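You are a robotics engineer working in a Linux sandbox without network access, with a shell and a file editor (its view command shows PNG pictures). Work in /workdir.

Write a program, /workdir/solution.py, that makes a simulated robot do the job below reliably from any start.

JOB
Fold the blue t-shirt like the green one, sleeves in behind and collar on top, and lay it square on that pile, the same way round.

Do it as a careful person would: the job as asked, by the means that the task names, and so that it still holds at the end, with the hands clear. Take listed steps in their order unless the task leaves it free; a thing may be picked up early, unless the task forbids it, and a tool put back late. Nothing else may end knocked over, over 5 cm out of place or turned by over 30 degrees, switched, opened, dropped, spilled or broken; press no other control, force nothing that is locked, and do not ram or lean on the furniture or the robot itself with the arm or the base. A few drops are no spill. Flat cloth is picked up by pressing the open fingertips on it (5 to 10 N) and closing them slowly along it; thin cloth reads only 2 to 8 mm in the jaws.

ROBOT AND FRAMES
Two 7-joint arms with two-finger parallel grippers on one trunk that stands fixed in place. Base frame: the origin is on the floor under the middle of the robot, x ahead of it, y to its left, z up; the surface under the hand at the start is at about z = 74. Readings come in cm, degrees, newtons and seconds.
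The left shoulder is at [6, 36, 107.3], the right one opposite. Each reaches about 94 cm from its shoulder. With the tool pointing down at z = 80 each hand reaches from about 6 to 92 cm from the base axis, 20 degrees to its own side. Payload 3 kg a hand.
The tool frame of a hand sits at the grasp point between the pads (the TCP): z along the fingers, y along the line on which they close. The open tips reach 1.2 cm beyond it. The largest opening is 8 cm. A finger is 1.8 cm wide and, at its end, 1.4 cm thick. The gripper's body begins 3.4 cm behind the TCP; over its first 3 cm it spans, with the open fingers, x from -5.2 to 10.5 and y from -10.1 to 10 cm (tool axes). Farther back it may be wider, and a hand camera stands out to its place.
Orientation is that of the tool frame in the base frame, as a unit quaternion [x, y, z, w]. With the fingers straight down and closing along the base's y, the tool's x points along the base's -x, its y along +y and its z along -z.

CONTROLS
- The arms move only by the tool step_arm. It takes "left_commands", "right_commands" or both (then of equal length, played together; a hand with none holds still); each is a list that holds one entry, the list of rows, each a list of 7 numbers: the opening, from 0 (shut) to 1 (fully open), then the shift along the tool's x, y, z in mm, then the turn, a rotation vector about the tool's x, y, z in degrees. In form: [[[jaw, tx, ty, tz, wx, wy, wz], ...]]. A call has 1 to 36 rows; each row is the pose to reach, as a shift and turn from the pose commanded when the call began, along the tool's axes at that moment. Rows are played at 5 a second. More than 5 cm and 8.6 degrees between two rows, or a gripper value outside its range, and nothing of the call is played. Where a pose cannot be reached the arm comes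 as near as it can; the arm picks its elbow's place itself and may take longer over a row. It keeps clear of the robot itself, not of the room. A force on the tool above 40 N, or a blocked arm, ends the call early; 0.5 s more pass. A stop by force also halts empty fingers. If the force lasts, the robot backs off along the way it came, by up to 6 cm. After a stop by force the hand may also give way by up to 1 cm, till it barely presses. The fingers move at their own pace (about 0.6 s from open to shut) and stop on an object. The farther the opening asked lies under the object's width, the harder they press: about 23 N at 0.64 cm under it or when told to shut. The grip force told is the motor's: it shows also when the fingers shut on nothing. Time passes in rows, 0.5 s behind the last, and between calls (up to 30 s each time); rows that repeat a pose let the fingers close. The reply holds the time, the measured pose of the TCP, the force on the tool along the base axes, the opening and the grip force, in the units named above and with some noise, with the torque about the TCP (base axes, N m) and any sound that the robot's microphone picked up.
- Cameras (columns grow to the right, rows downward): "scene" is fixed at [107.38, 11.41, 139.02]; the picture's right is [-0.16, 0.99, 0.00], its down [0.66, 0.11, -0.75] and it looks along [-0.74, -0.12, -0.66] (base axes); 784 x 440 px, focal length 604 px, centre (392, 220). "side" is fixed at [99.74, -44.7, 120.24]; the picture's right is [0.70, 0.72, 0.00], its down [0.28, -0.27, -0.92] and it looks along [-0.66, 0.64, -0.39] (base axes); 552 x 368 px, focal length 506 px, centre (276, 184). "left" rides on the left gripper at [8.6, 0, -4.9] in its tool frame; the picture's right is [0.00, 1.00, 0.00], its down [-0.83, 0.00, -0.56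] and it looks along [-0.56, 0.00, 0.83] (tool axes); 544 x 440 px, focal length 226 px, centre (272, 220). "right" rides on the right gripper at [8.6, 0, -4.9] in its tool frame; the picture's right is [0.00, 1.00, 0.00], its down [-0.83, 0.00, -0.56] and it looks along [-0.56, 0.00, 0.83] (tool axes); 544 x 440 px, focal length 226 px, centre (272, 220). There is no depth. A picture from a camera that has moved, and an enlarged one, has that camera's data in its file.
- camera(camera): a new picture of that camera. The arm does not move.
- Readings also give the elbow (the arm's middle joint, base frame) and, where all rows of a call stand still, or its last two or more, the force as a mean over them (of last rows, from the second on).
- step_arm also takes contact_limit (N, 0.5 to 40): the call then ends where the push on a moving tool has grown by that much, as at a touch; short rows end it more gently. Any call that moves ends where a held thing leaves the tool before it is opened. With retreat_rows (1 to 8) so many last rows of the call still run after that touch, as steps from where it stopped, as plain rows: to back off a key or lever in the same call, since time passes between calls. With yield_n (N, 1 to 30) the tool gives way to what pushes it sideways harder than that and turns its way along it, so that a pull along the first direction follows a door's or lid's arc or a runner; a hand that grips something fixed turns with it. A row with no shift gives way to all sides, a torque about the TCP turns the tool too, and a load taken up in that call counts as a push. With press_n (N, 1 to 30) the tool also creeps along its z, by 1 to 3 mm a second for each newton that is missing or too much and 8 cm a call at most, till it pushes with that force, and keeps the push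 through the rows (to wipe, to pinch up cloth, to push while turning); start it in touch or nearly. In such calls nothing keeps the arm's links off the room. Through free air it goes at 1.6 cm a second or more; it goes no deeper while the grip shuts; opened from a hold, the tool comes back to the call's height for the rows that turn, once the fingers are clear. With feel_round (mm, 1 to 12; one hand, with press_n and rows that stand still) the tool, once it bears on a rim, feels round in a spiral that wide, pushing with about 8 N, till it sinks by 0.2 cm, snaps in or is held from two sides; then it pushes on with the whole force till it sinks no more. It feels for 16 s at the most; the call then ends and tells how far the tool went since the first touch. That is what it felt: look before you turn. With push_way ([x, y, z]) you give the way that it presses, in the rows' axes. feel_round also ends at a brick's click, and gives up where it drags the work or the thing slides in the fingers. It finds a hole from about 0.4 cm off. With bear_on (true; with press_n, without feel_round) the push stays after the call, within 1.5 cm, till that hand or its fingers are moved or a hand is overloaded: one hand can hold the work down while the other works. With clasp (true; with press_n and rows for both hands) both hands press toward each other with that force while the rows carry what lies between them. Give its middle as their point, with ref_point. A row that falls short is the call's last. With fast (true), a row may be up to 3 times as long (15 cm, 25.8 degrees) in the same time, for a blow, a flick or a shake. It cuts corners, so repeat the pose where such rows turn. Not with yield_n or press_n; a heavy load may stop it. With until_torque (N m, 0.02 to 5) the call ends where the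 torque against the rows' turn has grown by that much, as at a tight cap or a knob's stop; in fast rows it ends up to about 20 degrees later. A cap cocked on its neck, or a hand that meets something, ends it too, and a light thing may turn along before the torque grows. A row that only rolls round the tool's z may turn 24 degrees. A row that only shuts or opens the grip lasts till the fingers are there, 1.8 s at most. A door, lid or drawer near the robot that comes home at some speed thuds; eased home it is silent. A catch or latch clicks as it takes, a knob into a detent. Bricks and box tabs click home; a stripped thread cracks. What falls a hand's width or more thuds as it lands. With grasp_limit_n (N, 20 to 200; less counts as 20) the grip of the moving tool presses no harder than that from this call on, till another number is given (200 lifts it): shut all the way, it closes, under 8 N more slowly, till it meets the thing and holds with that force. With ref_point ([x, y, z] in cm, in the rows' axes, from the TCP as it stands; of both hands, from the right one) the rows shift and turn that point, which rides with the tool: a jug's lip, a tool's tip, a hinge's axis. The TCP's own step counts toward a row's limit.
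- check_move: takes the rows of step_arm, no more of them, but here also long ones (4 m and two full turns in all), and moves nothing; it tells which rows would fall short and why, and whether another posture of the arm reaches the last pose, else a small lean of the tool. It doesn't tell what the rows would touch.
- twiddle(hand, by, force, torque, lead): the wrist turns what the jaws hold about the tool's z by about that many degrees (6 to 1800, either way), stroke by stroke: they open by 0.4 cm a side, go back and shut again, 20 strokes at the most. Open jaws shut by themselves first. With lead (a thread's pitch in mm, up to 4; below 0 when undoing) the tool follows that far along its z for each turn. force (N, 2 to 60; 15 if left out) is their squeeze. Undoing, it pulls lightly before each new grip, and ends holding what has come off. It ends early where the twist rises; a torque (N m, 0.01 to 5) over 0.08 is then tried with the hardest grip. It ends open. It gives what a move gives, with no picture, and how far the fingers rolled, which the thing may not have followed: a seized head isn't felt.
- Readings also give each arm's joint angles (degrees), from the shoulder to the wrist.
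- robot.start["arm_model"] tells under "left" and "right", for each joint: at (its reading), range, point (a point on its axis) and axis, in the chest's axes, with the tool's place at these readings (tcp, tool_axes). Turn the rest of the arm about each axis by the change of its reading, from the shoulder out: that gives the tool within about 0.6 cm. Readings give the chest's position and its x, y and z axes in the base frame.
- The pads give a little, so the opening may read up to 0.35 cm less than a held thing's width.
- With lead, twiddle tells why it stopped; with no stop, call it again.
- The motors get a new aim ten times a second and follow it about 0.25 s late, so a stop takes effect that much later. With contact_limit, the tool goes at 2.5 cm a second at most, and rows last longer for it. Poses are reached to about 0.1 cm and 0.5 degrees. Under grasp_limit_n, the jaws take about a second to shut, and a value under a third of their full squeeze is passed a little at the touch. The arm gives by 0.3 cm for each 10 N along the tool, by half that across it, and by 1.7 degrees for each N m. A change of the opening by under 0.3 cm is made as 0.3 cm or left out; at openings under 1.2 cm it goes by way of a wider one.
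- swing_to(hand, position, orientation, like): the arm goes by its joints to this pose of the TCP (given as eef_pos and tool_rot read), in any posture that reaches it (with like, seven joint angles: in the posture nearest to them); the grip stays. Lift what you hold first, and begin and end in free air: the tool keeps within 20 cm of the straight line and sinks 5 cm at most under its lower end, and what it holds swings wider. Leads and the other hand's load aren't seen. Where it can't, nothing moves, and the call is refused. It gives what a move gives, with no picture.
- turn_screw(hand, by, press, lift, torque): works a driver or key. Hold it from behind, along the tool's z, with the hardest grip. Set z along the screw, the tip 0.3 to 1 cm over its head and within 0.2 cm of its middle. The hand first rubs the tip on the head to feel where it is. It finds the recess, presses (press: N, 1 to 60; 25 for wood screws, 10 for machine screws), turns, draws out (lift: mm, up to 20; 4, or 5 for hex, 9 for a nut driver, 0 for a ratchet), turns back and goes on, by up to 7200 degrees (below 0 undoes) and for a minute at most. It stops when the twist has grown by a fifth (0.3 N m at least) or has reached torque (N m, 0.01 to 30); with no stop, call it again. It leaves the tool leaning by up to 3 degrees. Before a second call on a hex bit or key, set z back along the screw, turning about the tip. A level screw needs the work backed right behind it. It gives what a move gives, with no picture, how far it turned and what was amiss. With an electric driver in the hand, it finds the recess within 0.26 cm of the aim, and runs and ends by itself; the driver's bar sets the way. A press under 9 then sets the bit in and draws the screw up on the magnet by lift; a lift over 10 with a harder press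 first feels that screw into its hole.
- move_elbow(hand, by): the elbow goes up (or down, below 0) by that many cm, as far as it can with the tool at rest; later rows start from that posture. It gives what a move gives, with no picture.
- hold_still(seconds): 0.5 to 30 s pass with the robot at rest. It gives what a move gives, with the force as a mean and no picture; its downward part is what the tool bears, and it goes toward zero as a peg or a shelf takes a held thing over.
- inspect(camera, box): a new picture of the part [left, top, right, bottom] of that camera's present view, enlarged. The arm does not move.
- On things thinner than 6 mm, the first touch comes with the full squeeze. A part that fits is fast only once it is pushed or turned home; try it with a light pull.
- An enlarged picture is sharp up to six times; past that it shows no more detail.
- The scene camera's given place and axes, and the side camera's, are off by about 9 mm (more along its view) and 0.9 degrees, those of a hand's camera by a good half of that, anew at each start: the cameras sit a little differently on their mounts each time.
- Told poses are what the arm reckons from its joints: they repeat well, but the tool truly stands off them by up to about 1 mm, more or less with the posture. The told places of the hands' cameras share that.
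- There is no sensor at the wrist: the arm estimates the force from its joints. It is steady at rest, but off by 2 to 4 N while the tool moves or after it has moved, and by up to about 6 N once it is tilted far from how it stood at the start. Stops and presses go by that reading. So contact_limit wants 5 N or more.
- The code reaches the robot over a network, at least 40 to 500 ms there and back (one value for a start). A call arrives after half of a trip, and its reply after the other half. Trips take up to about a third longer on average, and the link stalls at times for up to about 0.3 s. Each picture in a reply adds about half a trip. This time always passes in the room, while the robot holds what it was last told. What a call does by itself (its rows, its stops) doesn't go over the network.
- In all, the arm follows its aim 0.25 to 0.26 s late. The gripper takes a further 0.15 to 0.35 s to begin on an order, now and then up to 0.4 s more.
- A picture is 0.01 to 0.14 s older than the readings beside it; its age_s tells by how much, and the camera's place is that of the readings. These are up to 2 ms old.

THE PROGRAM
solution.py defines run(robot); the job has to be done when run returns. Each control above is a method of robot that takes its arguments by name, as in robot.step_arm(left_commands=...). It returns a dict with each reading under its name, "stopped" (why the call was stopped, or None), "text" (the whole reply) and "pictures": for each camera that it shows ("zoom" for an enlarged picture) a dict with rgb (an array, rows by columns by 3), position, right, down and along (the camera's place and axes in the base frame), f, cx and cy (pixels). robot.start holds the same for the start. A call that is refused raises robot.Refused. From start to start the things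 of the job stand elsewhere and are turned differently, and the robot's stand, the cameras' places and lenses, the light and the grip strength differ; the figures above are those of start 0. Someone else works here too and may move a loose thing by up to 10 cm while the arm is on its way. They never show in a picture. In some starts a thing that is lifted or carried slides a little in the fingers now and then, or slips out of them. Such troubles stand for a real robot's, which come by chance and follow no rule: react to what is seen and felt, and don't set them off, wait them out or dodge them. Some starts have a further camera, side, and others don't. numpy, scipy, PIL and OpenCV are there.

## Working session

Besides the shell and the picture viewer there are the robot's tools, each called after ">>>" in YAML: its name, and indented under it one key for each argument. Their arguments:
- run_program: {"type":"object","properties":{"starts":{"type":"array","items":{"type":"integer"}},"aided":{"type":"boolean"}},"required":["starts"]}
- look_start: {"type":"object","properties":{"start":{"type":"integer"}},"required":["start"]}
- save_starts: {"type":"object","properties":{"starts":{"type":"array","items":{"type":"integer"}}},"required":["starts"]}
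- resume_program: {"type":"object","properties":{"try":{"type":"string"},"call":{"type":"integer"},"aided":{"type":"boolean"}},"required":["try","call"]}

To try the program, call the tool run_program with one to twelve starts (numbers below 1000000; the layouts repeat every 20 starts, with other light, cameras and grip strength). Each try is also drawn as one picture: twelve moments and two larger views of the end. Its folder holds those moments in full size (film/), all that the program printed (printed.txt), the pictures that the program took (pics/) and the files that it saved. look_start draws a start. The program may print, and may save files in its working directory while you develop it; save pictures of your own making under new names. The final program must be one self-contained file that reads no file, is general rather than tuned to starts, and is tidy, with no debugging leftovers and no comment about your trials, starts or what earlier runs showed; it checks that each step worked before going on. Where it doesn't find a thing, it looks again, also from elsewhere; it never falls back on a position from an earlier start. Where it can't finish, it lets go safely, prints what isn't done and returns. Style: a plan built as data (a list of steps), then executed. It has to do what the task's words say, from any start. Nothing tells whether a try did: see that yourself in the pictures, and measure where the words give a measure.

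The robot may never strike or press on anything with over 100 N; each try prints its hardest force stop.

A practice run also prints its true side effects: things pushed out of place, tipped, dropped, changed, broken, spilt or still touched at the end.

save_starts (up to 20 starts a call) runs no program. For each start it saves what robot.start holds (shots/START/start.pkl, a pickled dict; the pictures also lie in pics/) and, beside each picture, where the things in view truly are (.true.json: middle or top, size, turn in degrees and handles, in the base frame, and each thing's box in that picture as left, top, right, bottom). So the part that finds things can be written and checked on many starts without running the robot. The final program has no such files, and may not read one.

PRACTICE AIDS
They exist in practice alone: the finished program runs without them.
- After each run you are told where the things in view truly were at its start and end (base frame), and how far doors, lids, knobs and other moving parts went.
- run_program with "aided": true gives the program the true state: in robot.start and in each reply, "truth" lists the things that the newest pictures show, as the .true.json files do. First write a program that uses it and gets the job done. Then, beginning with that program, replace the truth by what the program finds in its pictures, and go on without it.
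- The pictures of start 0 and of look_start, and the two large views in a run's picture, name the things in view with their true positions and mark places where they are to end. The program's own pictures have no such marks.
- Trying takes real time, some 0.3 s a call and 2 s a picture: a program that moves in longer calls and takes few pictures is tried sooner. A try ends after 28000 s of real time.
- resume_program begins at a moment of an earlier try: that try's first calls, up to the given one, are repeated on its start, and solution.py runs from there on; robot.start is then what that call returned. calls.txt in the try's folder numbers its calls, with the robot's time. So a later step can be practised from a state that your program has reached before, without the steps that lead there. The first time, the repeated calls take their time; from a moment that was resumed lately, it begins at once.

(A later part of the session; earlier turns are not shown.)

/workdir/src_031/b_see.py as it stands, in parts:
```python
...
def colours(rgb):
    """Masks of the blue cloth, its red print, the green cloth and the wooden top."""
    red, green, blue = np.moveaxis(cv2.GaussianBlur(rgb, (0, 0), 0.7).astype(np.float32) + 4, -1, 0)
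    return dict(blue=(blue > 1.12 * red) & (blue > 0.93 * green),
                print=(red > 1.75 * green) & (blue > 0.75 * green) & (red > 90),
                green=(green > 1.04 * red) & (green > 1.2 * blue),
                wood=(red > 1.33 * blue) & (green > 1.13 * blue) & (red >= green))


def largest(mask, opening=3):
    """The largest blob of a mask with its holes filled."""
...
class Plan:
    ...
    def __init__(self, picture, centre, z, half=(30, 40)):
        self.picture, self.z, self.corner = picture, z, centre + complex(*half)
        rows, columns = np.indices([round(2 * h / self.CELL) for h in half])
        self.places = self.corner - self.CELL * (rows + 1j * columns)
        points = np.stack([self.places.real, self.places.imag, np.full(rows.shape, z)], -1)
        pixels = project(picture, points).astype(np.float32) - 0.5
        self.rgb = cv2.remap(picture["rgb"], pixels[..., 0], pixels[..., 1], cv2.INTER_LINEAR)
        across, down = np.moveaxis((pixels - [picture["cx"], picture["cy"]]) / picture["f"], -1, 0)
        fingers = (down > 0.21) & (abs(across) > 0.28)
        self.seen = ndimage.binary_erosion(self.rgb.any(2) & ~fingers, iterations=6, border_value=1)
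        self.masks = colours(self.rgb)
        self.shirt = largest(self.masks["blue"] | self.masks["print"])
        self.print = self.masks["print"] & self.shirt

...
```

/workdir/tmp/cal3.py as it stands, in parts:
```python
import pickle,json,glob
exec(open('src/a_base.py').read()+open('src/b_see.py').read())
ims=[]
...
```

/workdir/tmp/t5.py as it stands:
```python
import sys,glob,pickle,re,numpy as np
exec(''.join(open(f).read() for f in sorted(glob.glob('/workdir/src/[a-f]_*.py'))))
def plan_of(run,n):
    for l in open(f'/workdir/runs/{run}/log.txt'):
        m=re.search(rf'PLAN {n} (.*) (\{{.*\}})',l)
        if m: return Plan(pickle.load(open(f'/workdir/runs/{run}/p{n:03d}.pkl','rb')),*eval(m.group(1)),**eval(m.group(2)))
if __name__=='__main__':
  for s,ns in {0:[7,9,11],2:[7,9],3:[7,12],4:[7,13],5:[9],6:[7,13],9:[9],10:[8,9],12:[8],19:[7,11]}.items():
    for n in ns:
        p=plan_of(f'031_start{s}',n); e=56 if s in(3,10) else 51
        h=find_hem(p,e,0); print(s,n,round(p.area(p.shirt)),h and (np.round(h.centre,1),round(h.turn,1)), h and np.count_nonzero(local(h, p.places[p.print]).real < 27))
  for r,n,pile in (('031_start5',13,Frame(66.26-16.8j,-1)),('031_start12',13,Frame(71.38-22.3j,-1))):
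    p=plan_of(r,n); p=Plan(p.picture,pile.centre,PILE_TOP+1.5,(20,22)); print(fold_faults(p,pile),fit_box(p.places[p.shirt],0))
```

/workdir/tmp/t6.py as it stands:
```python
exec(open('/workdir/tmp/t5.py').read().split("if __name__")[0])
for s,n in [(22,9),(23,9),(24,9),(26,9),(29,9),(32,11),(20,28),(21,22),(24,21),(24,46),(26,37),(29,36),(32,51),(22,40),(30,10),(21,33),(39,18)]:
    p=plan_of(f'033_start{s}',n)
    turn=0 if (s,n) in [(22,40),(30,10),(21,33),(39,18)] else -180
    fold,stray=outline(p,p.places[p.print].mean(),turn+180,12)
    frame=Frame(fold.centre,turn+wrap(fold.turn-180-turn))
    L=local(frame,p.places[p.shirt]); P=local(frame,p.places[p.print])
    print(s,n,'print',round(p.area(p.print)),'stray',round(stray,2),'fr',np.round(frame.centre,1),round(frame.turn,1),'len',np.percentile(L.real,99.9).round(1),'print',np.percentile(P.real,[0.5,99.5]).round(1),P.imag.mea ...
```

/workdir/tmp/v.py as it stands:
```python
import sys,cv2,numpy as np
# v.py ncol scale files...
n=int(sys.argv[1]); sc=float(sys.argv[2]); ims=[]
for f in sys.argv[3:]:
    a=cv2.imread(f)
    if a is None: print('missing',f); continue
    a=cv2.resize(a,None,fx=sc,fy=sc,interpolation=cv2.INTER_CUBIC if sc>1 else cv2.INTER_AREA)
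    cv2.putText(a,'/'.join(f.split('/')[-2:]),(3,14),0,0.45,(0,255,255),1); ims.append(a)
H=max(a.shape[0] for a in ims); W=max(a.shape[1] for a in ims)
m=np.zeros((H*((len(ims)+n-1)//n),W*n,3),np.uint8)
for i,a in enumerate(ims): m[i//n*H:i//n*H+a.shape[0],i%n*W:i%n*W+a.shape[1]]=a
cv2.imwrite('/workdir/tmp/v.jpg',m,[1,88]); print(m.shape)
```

View /workdir/tmp/v.jpg

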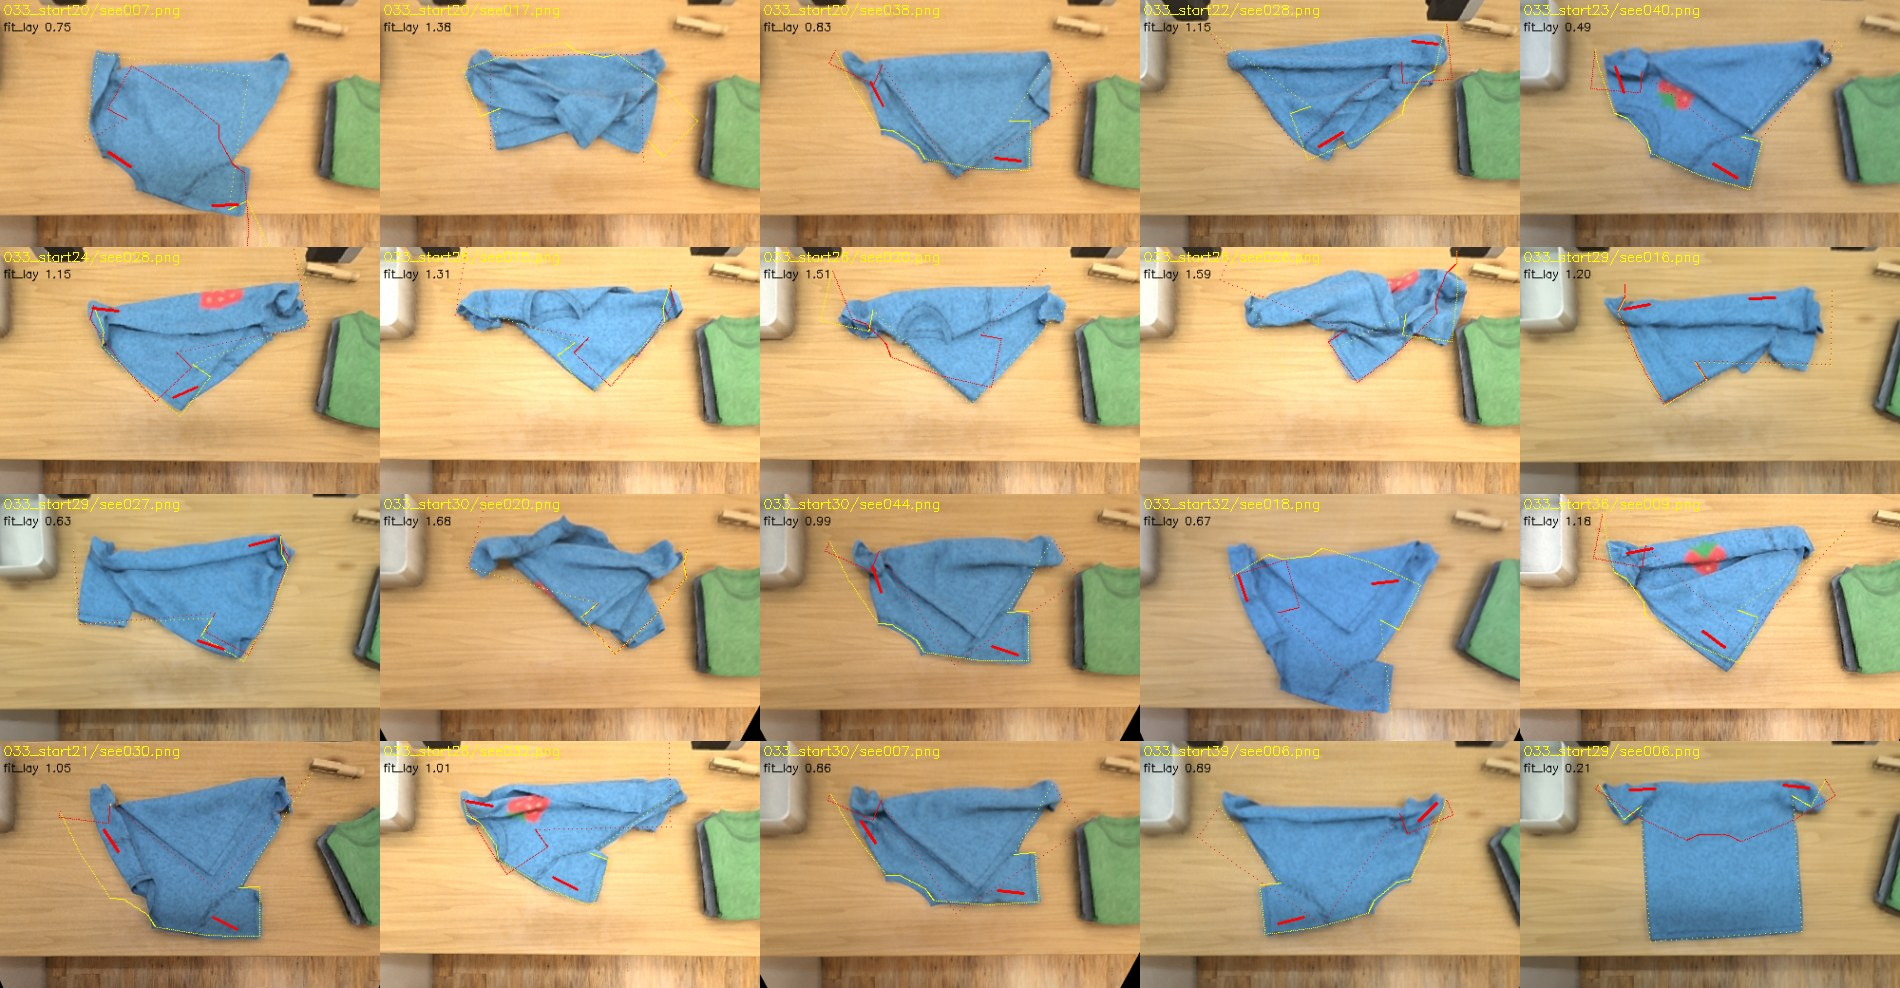

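```bash
cd /workdir; grep -E "PLAN|LINE|GRIP" runs/033_start23/log.txt | sed -n 18,48p | cut -c1-90; R=runs/033_start; python tmp/v.py 6 0.95 ${R}21/plan00{3,4,5,6,7,8,9}.png ${R}21/plan01{0,1}.png ${R}23/plan01{2,3,4,5,6,7,8,9}.png ${R}23/plan02{0,1}.png ${R}29/plan02{0,1,2,3,4,5,6}.png ${R}20/plan01{1,2,3,4}.png
```

```text
[ 1191] GRIP right 1.8 (60-11.6j) 83
[ 1493] PLAN 8 ((74.8+0j), 74.3, (26, 40)) {}
[ 1753] PLAN 9 ((76.3+8.914961003794598j), 74.7, (22, 30)) {}
[ 1769] PLAN 10 ((74.8+0j), 74.3, (26, 40)) {}
[ 1773] PLAN 11 ((73.44206630196612-36.03344262713283j), 79.2, (24, 26)) {}
[ 1775] PLAN 12 ((73.44206630196612-36.03344262713283j), 78.0, (24, 26)) {}
[ 1779] PLAN 13 ((74.8+0.09141966622432562j), 74.3, (26, 40)) {}
[ 1779] LINE 21.4
[ 1779] GRIP left 3.9 (72.6-9.1j) -82
[ 1988] PLAN 14 ((69.58+0.0799999999999983j), 74.3, (22, 32)) {}
[ 1988] LINE 37.2
[ 2011] GRIP left 3.1 (65.2+0.9j) -93
[ 2165] PLAN 15 ((69.58+0.07000000000000028j), 74.3, (22, 32)) {}
[ 2165] LINE 38.0
[ 2180] GRIP left 3.0 (68.2+0.9j) -76
[ 2323] PLAN 16 ((69.69+0.030000000000001137j), 74.3, (22, 32)) {}
[ 2323] LINE 37.4
[ 2339] GRIP left 4.7 (58.1+5j) -5
[ 2518] PLAN 17 ((69.72+0.07000000000000028j), 74.3, (22, 32)) {}
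[ 2518] LINE 33.8
[ 2535] GRIP left 4.0 (62.9+6.9j) 0
[ 2632] PLAN 18 ((74.8+0.09141966622432562j), 74.3, (26, 40)) {}
[ 2636] PLAN 19 ((74.8+20.59817442995508j), 74.3, (26, 40)) {}
[ 2636] GRIP left 4.0 (79.8+9.6j) -35
[ 2801] PLAN 20 ((69.8+0.060000000000002274j), 74.3, (22, 32)) {}
[ 2801] LINE 38.4
[ 2819] GRIP left 3.9 (71.4+1.5j) -31
[ 2913] PLAN 21 ((74.8+0.09141966622432562j), 74.3, (26, 40)) {}
[ 2917] PLAN 22 ((74.8+17.859435013276993j), 74.3, (26, 40)) {}
[ 2917] GRIP left 4.2 (68.4+25.5j) 34
[ 3097] PLAN 23 ((69.7+0.09000000000000341j), 74.3, (22, 32)) {}
(1235, 2280, 3)
```

View /workdir/tmp/v.jpg

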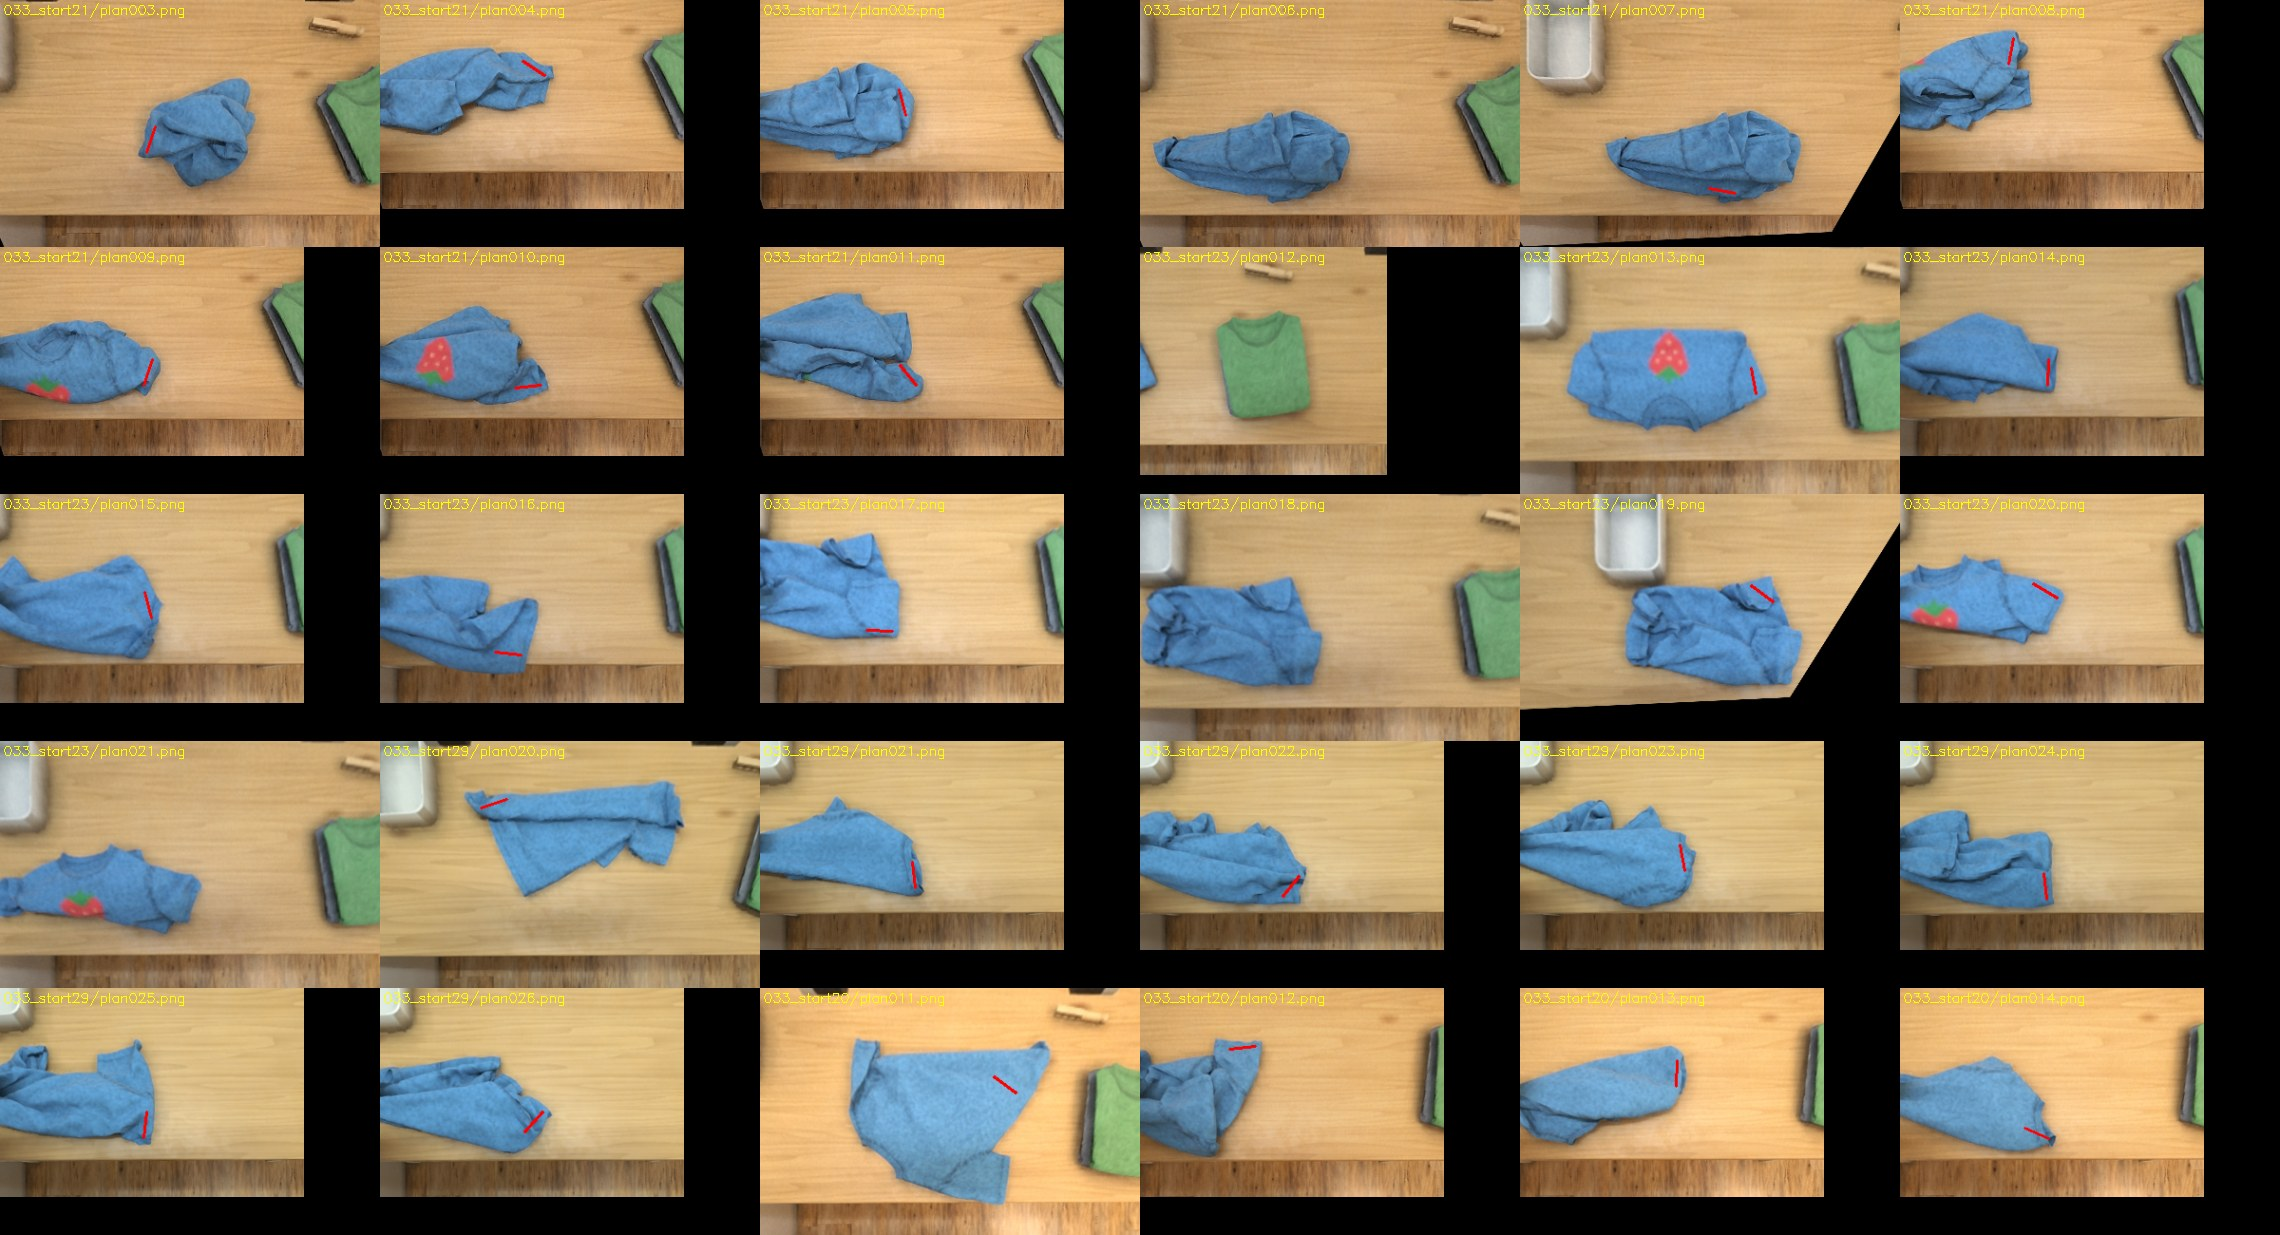

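```bash
cd /workdir; R=runs/033_start; ls ${R}22/film ${R}32/film; grep -E "take<take_tuck|pinch<take<take_tuck" ${R}{21,22,30,39,32}/log.txt runs/031_start{5,12}/log.txt | sed -E 's/q\[[^]]*\]//g' | cut -c1-220; python tmp/v.py 3 2.4 ${R}21/plan037.png ${R}22/plan044.png ${R}39/plan022.png ${R}21/plan035.png ${R}22/plan042.png ${R}39/plan020.png
```

```text
runs/033_start22/film:
00_0s.png
01_44s.png
02_75s.png
03_127s.png
04_166s.png
05_230s.png
06_296s.png
07_415s.png
08_521s.png
09_720s.png
10_847s.png
11_978s.png

runs/033_start32/film:
00_0s.png
01_41s.png
02_77s.png
03_122s.png
04_180s.png
05_254s.png
06_322s.png
07_454s.png
08_631s.png
09_783s.png
10_918s.png
11_1063s.png
runs/033_start21/log.txt:[ 4442] 734s step_ pinch<take<take_tuck_line l:[54.5,1.0,76.0]F[1,2,0]w4.79 r:[70.9,1.1,75.9]F[0,1,2]w4.80 
runs/033_start21/log.txt:[ 4529] 741s step_ pinch<take<take_tuck_line l:[54.7,0.9,75.9]F[0,0,8]w0.36 r:[71.0,1.1,75.8]F[-1,0,8]w0.62 
runs/033_start21/log.txt:[ 4538] 742s step_ take<take_tuck_line<lay_on_pile l:[54.3,1.1,79.1]F[1,1,-1]w0.36 r:[70.8,1.0,79.0]F[-1,-1,0]w0.56 
runs/033_start21/log.txt:[ 4557] 745s step_ release<take<take_tuck_line l:[54.3,1.1,85.5]F[1,1,-2]w3.96  left hand out of reach, approached as far as the arm can: row 7 (row 7: the arm would meet the other arm; short by 
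runs/033_start21/log.txt:[ 4566] 746s step_ pinch<take<take_tuck_line l:[54.4,1.0,76.0]F[0,3,1]w5.36 
runs/033_start21/log.txt:[ 4620] 753s step_ pinch<take<take_tuck_line l:[54.6,1.0,75.8]F[-2,2,9]w0.80 
runs/033_start21/log.txt:[ 4629] 754s step_ take<take_tuck_line<lay_on_pile l:[54.4,1.1,79.1]F[1,1,-4]w0.78 
runs/033_start22/log.txt:[ 5034] 912s step_ pinch<take<take_tuck_line l:[54.9,-1.7,76.0]F[-1,2,2]w4.77 r:[71.5,-1.7,76.0]F[-1,2,-2]w4.83 
runs/033_start22/log.txt:[ 5084] 919s step_ pinch<take<take_tuck_line l:[55.1,-1.8,75.9]F[-1,2,8]w0.48 r:[71.6,-1.6,75.7]F[-2,2,7]w0.71 
runs/033_start22/log.txt:[ 5092] 920s step_ take<take_tuck_line<lay_on_pile l:[54.9,-1.6,79.2]F[-1,1,0]w0.48 r:[71.3,-1.8,78.8]F[0,2,-1]w0.69 
runs/033_start22/log.txt:[ 5114] 923s step_ release<take<take_tuck_line l:[54.9,-1.6,84.9]F[-2,2,0]w3.98  left hand out of reach, approached as far as the arm can: row 7 (row 7: the arm would meet the other arm; short by
runs/033_start22/log.txt:[ 5123] 924s step_ pinch<take<take_tuck_line l:[54.9,-1.6,76.0]F[-1,3,2]w5.38 
runs/033_start22/log.txt:[ 5193] 932s step_ pinch<take<take_tuck_line l:[55.0,-1.7,75.9]F[-1,1,7]w0.78 
runs/033_start22/log.txt:[ 5203] 933s step_ take<take_tuck_line<lay_on_pile l:[54.9,-1.6,79.1]F[-3,3,1]w0.74 
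runs/033_start30/log.txt:[ 2063] 255s step_ pinch<take<take_tuck_line l:[59.2,1.8,76.0]F[0,1,2]w4.81 r:[75.8,1.9,76.0]F[-2,2,1]w4.79 
runs/033_start30/log.txt:[ 2133] 262s step_ pinch<take<take_tuck_line l:[59.4,1.8,76.0]F[1,0,9]w0.61 r:[75.9,2.0,75.8]F[-1,1,7]w0.72 
runs/033_start30/log.txt:[ 2147] 264s step_ take<take_tuck_line<lay_on_pile l:[59.2,2.0,79.0]F[1,0,-1]w0.49 r:[75.7,2.0,78.9]F[0,-1,1]w0.70 
runs/033_start30/log.txt:[ 2164] 266s step_ release<take<take_tuck_line l:[59.2,2.1,80.3]F[0,-2,-2]w3.99  left hand out of reach, approached as far as the arm can: row 5 (row 5: the arm would meet the other arm; short by
runs/033_start30/log.txt:[ 2164] FAILED release<take<take_tuck_line a hand fell short of its pose
runs/033_start30/log.txt:[ 4436] 727s step_ pinch<take<take_tuck_line l:[59.5,2.2,76.0]F[1,-1,4]w4.79 r:[76.1,2.2,76.0]F[0,1,1]w4.80 
runs/033_start30/log.txt:[ 4474] 730s step_ pinch<take<take_tuck_line l:[59.6,2.2,76.0]F[1,0,7]w0.40 r:[76.2,2.2,75.8]F[1,1,8]w0.60 
runs/033_start30/log.txt:[ 4485] 731s step_ take<take_tuck_line<lay_on_pile l:[59.4,2.2,79.2]F[0,0,-1]w0.40 r:[75.8,2.2,79.0]F[-1,3,0]w0.58 
runs/033_start30/log.txt:[ 4503] 733s step_ release<take<take_tuck_line l:[59.4,2.2,80.3]F[1,0,0]w4.00  left hand out of reach, approached as far as the arm can: row 5 (row 5: the arm would meet the other arm; short by 0
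runs/033_start30/log.txt:[ 4503] FAILED release<take<take_tuck_line a hand fell short of its pose
runs/033_start39/log.txt:[ 2835] 431s step_ pinch<take<take_tuck_line l:[53.3,-3.6,75.9]F[0,0,3]w4.83 r:[69.9,-3.5,75.9]F[-1,2,2]w4.79 
runs/033_start39/log.txt:[ 2908] 438s step_ pinch<take<take_tuck_line l:[53.5,-3.6,75.9]F[-1,2,10]w0.65 r:[70.0,-3.5,75.8]F[0,2,7]w0.65 
runs/033_start39/log.txt:[ 2919] 440s step_ take<take_tuck_line<lay_on_pile l:[53.4,-3.5,79.2]F[0,0,-2]w0.61 r:[69.8,-3.6,79.1]F[0,1,0]w0.65 
runs/033_start32/log.txt:[ 5728] 1036s step_ pinch<take<take_tuck_line l:[76.0,15.6,76.0]F[-1,1,-2]w4.76 r:[59.5,15.5,76.0]F[-1,1,2]w4.78 
runs/033_start32/log.txt:[ 5796] 1043s step_ pinch<take<take_tuck_line l:[76.2,15.6,75.7]F[0,0,7]w0.80 r:[59.7,15.5,75.9]F[-2,-1,7]w0.78 
runs/033_start32/log.txt:[ 5806] 1044s step_ take<take_tuck_line<lay_on_pile l:[75.8,15.8,78.8]F[0,-1,-2]w0.76 r:[59.4,15.5,79.0]F[-1,0,-1]w0.74 
(1056, 2160, 3)
```

View /workdir/tmp/v.jpg

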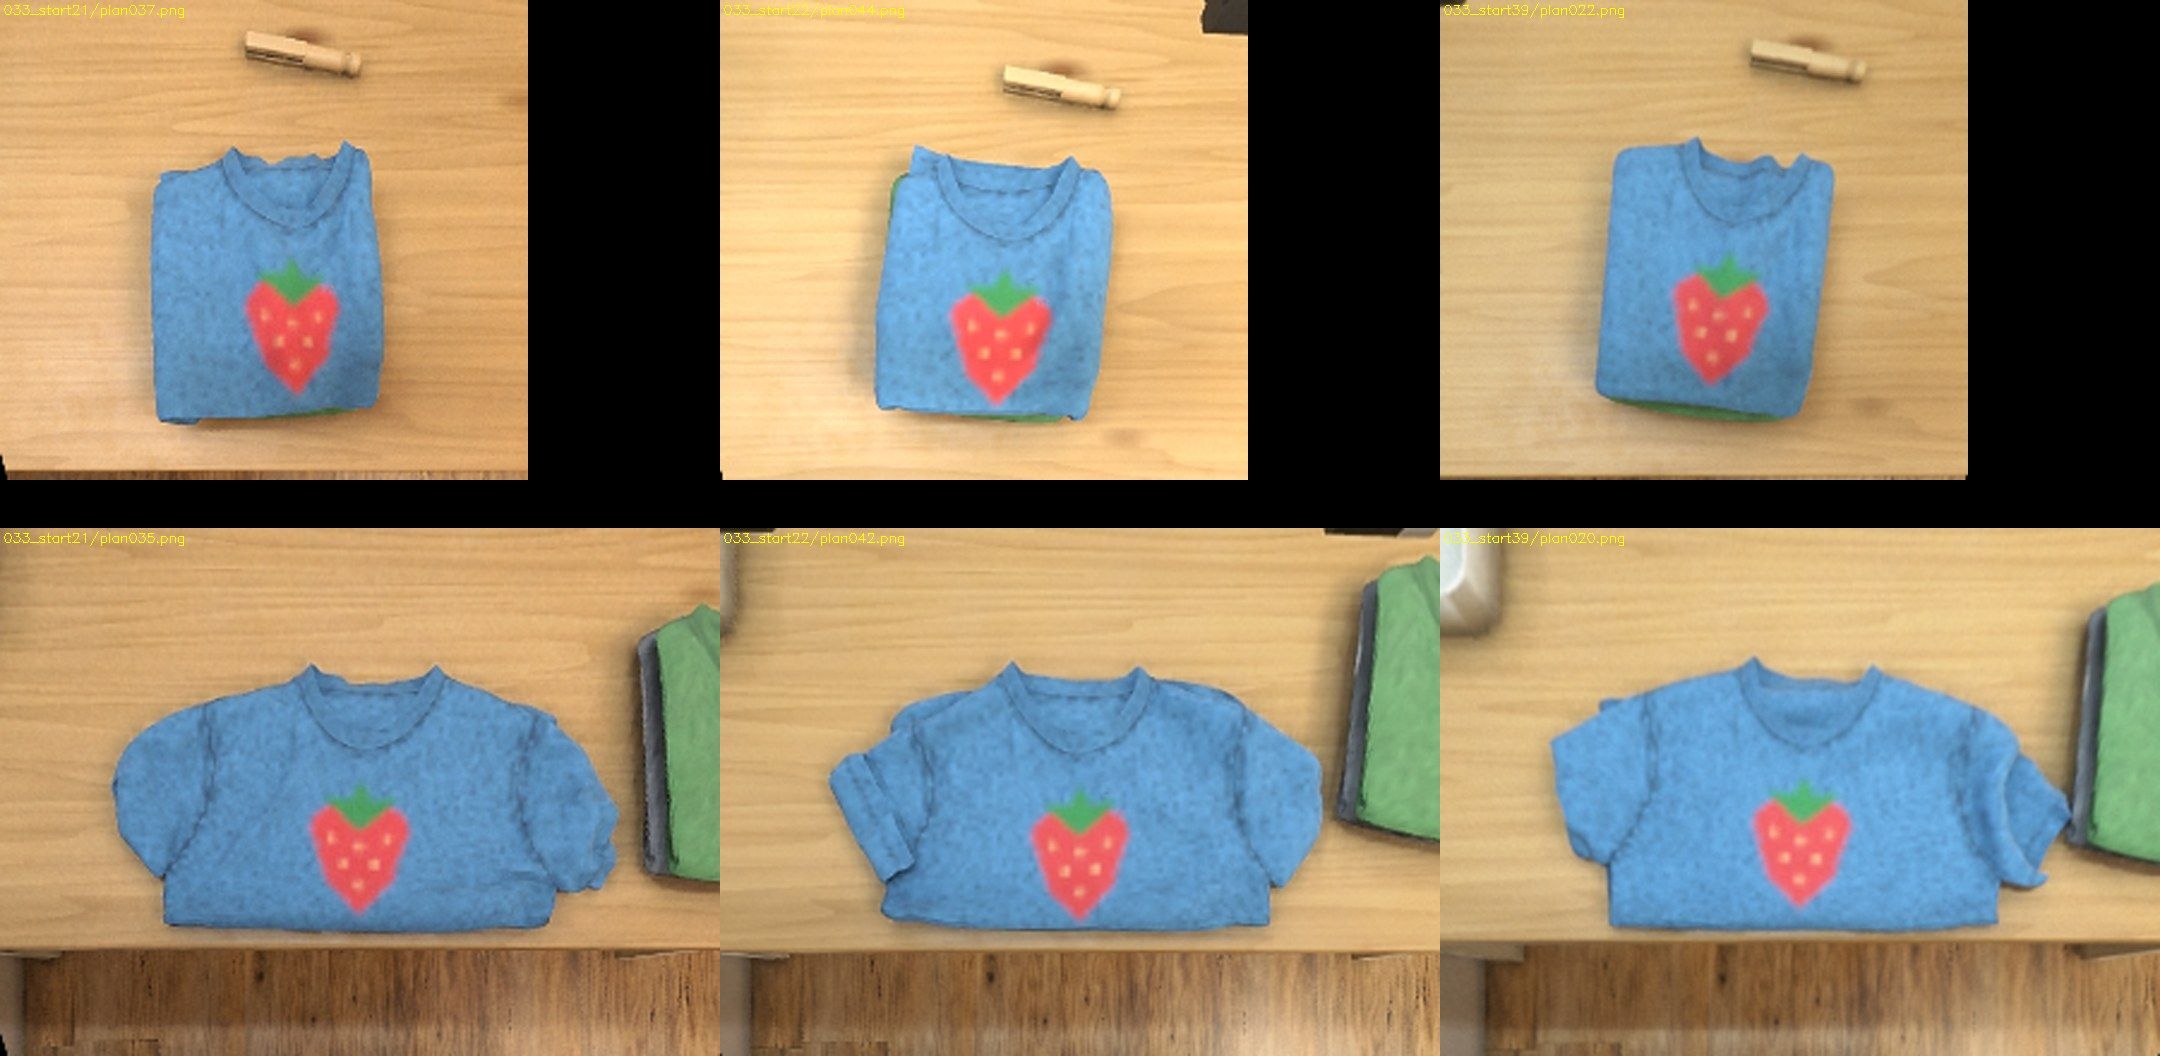

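```bash
cd /workdir; for s in 5 12; do tail -32 runs/031_start$s/log.txt | sed -E 's/q\[[^]]*\]//g' | cut -c1-170 | grep -E "pinch|take|PLAN|SEE"; done; grep -n "TUCK" src_031/*.py | head -5;  python tmp/v.py 3 1.0 runs/031_start5/plan013.png runs/031_start12/plan013.png runs/033_start32/film/11_1063s.png
```

```text
[ 2764] 253s step_ pinch<take<lay_on_pile l:[55.0,6.1,76.0]F[0,0,1]w4.81 r:[71.6,7.0,75.9]F[0,2,2]w4.81 
[ 2839] 261s step_ pinch<take<lay_on_pile l:[55.2,6.1,75.9]F[-1,2,8]w0.75 r:[71.6,7.1,75.7]F[0,2,8]w0.62 
[ 2858] 263s step_ take<lay_on_pile<run l:[55.0,6.3,79.2]F[-1,-1,-1]w0.73 r:[71.5,7.0,79.0]F[0,2,0]w0.47 
[ 2881] 266s step_ release<take<lay_on_pile r:[71.6,6.8,86.1]F[1,2,0]w3.98 
[ 2893] 267s step_ pinch<take<lay_on_pile r:[71.5,7.0,75.6]F[0,1,10]w5.38 
[ 2975] 275s step_ pinch<take<lay_on_pile r:[71.6,7.0,75.6]F[-1,2,8]w0.81 
[ 2989] 276s step_ take<lay_on_pile<run r:[71.4,7.0,79.0]F[0,1,0]w0.78 
[ 3198] PLAN 13 ((66.2570990044415-16.824783835099062j), 80.2, (20, 22)) {}
[ 3202] PLAN 14 ((66.2570990044415-16.824783835099062j), 80.2, (20, 22)) {}
[ 2611] 235s step_ pinch<take<lay_on_pile l:[54.2,0.5,76.0]F[0,-1,1]w4.85 r:[70.9,-0.3,76.0]F[3,0,1]w4.81 
[ 2712] 243s step_ pinch<take<lay_on_pile l:[54.4,0.5,75.9]F[-1,0,7]w0.66 r:[71.0,-0.2,75.8]F[3,1,8]w0.69 
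[ 2730] 244s step_ take<lay_on_pile<run l:[54.2,0.6,79.1]F[1,-2,-2]w0.64 r:[70.7,-0.4,79.0]F[1,1,0]w0.68 
[ 2929] PLAN 13 ((71.37865100911485-22.300854891663324j), 80.2, (20, 22)) {}
[ 3003] PLAN 14 ((68.73073916790042-35.17275919351983j), 80.2, (20, 22)) {}
src_031/f_fold.py:6:TUCK = 7.8  # from the shirt's middle to the line at which a side is turned under
src_031/f_fold.py:26:        corner = at(world(frame, complex(-9.5, -TUCK)), PILE_TOP + 3)
src_031/f_fold.py:97:    spots = {hand: Grip(flat(pose.point), pose.rot) for hand, pose in tuck_ways(shirt, -TUCK, TABLE + TOUCH, 25).items()}
src_031/f_fold.py:105:        carry = [tuck_ways(shirt, -TUCK + 3, TABLE + 22, low), tuck_ways(shirt, -TUCK, PILE_TOP + 35, high),
(400, 1920, 3)
```

View /workdir/tmp/v.jpg

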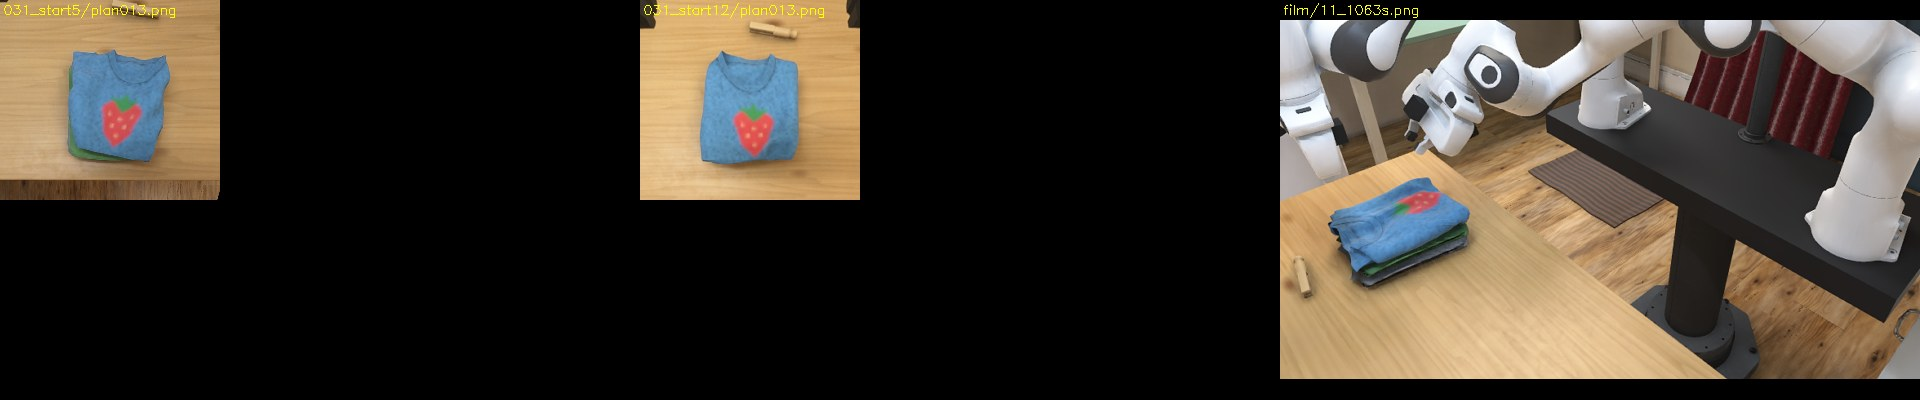

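```bash
cd /workdir; R=runs/033_start; python tmp/v.py 4 1.2 ${R}23/plan041.png ${R}30/plan045.png ${R}20/plan039.png ${R}32/plan019.png ${R}22/plan029.png ${R}36/plan010.png ${R}26/plan034.png ${R}36/plan018.png ${R}36/plan020.png ${R}24/plan045.png ${R}29/plan035.png ${R}21/plan032.png
```

```text
(936, 1920, 3)
```

View /workdir/tmp/v.jpg

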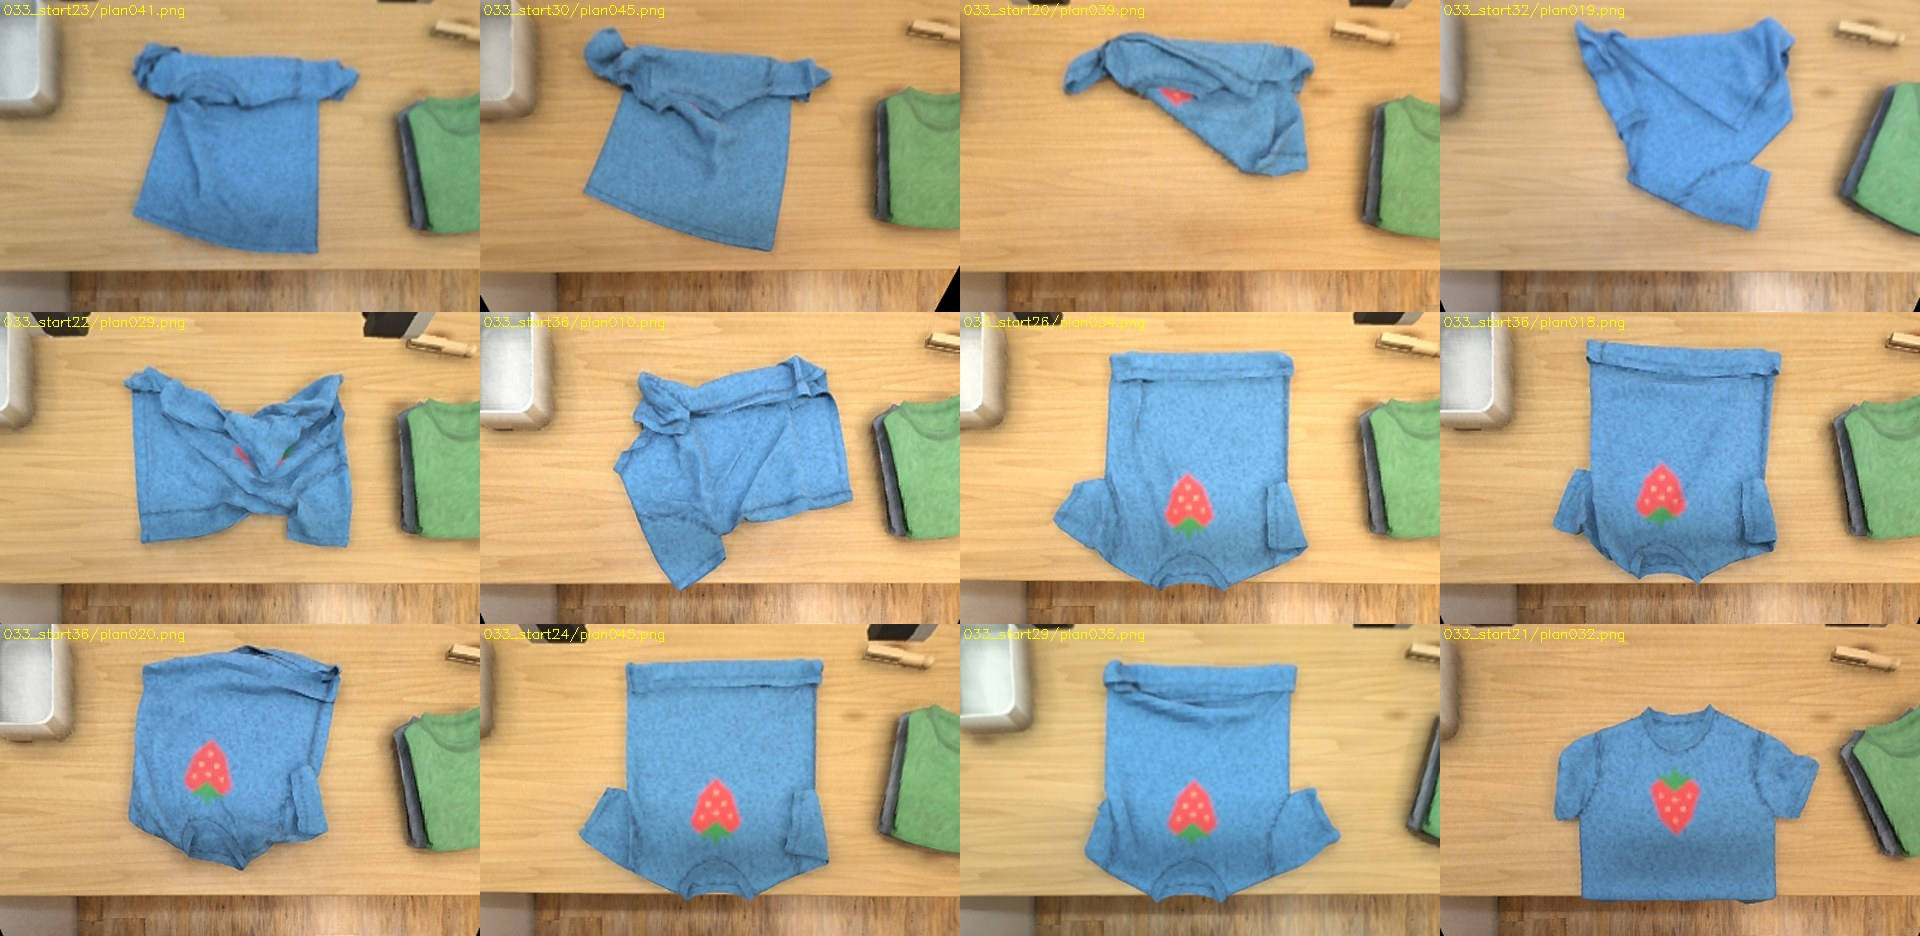

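```bash
cd /workdir; cp -r src src_033; python - <<'E'
import re
def sub(f,a,b):
    s=open(f).read(); assert s.count(a)==1,(f,a,s.count(a)); open(f,'w').write(s.replace(a,b))
sub('src/b_see.py','print=(red > 1.75 * green) & (blue > 0.75 * green) & (red > 90),','print=(red > 1.45 * green) & (blue > 0.87 * green) & (red > 90),')
sub('src/b_see.py','''        self.shirt = largest(self.masks["blue"] | self.masks["print"])
''','''        cloth = self.masks["blue"] | ndimage.binary_opening(self.masks["print"], iterations=2)
        blend = ndimage.binary_closing(cloth, iterations=3) & ndimage.binary_dilation(self.masks["print"], iterations=4)
        self.shirt = largest(cloth | blend)
''')
E
sed -i 's/^    fold,stray=outline(p,p.places\[p.print\].mean(),turn+180,12)/    fold,stray=outline(p,p.places[p.print].mean(),turn+180,12)/' tmp/t6.py; python tmp/t6.py
```

```text
22 9 print 45 stray 0.2 fr (78.6+6.3j) -180.0 len 21.1 print [0.7 9.3] -0.0
23 9 print 45 stray 0.2 fr (83.3+8.6j) -180.0 len 20.8 print [0.9 9.2] 0.0
24 9 print 43 stray 0.2 fr (77.9+6.2j) -180.0 len 21.0 print [0.6 9. ] 0.0
26 9 print 45 stray 0.32 fr (77.3+6.9j) -180.0 len 20.8 print [0.8 9.4] -0.0
29 9 print 45 stray 0.28 fr (76.2+9.9j) -181.3 len 22.5 print [0.9 9.5] 0.1
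32 11 print 46 stray 0.24 fr (78.3+8.5j) -180.8 len 20.8 print [0.8 9.2] 0.1
20 28 print 44 stray 0.2 fr (77.7+6.6j) -180.0 len 20.6 print [0.6 9.2] -0.0
21 22 print 45 stray 0.4 fr (78.3+8.4j) -180.0 len 21.0 print [0.8 9.2] 0.0
24 21 print 44 stray 0.2 fr (78+7.1j) -180.0 len 20.7 print [0.5 9.1] 0.0
24 46 print 44 stray 0.22 fr (78.4+8.3j) -181.0 len 20.6 print [1.1 9.6] 0.1
26 37 print 44 stray 0.2 fr (77+6.4j) -180.0 len 20.9 print [0.5 8.9] -0.0
29 36 print 44 stray 0.2 fr (74.7+10.8j) -180.0 len 19.8 print [0.6 8.6] -0.0
32 51 print 46 stray 0.41 fr (78.5+8j) -178.7 len 21.3 print [1.4 9.8] -0.1
22 40 print 42 stray 0.18 fr (52.8+6.1j) -0.2 len 21.5 print [1.1 9.4] 0.0
30 10 print 41 stray 0.2 fr (57+9.7j) 0.0 len 21.7 print [1.9 9.9] -0.0
21 33 print 43 stray 0.16 fr (52.1+8.8j) -0.7 len 21.5 print [ 1.8 10. ] 0.1
39 18 print 43 stray 0.0 fr (51.2+4.2j) 0.0 len 21.9 print [ 2.3 10.3] -0.0
```

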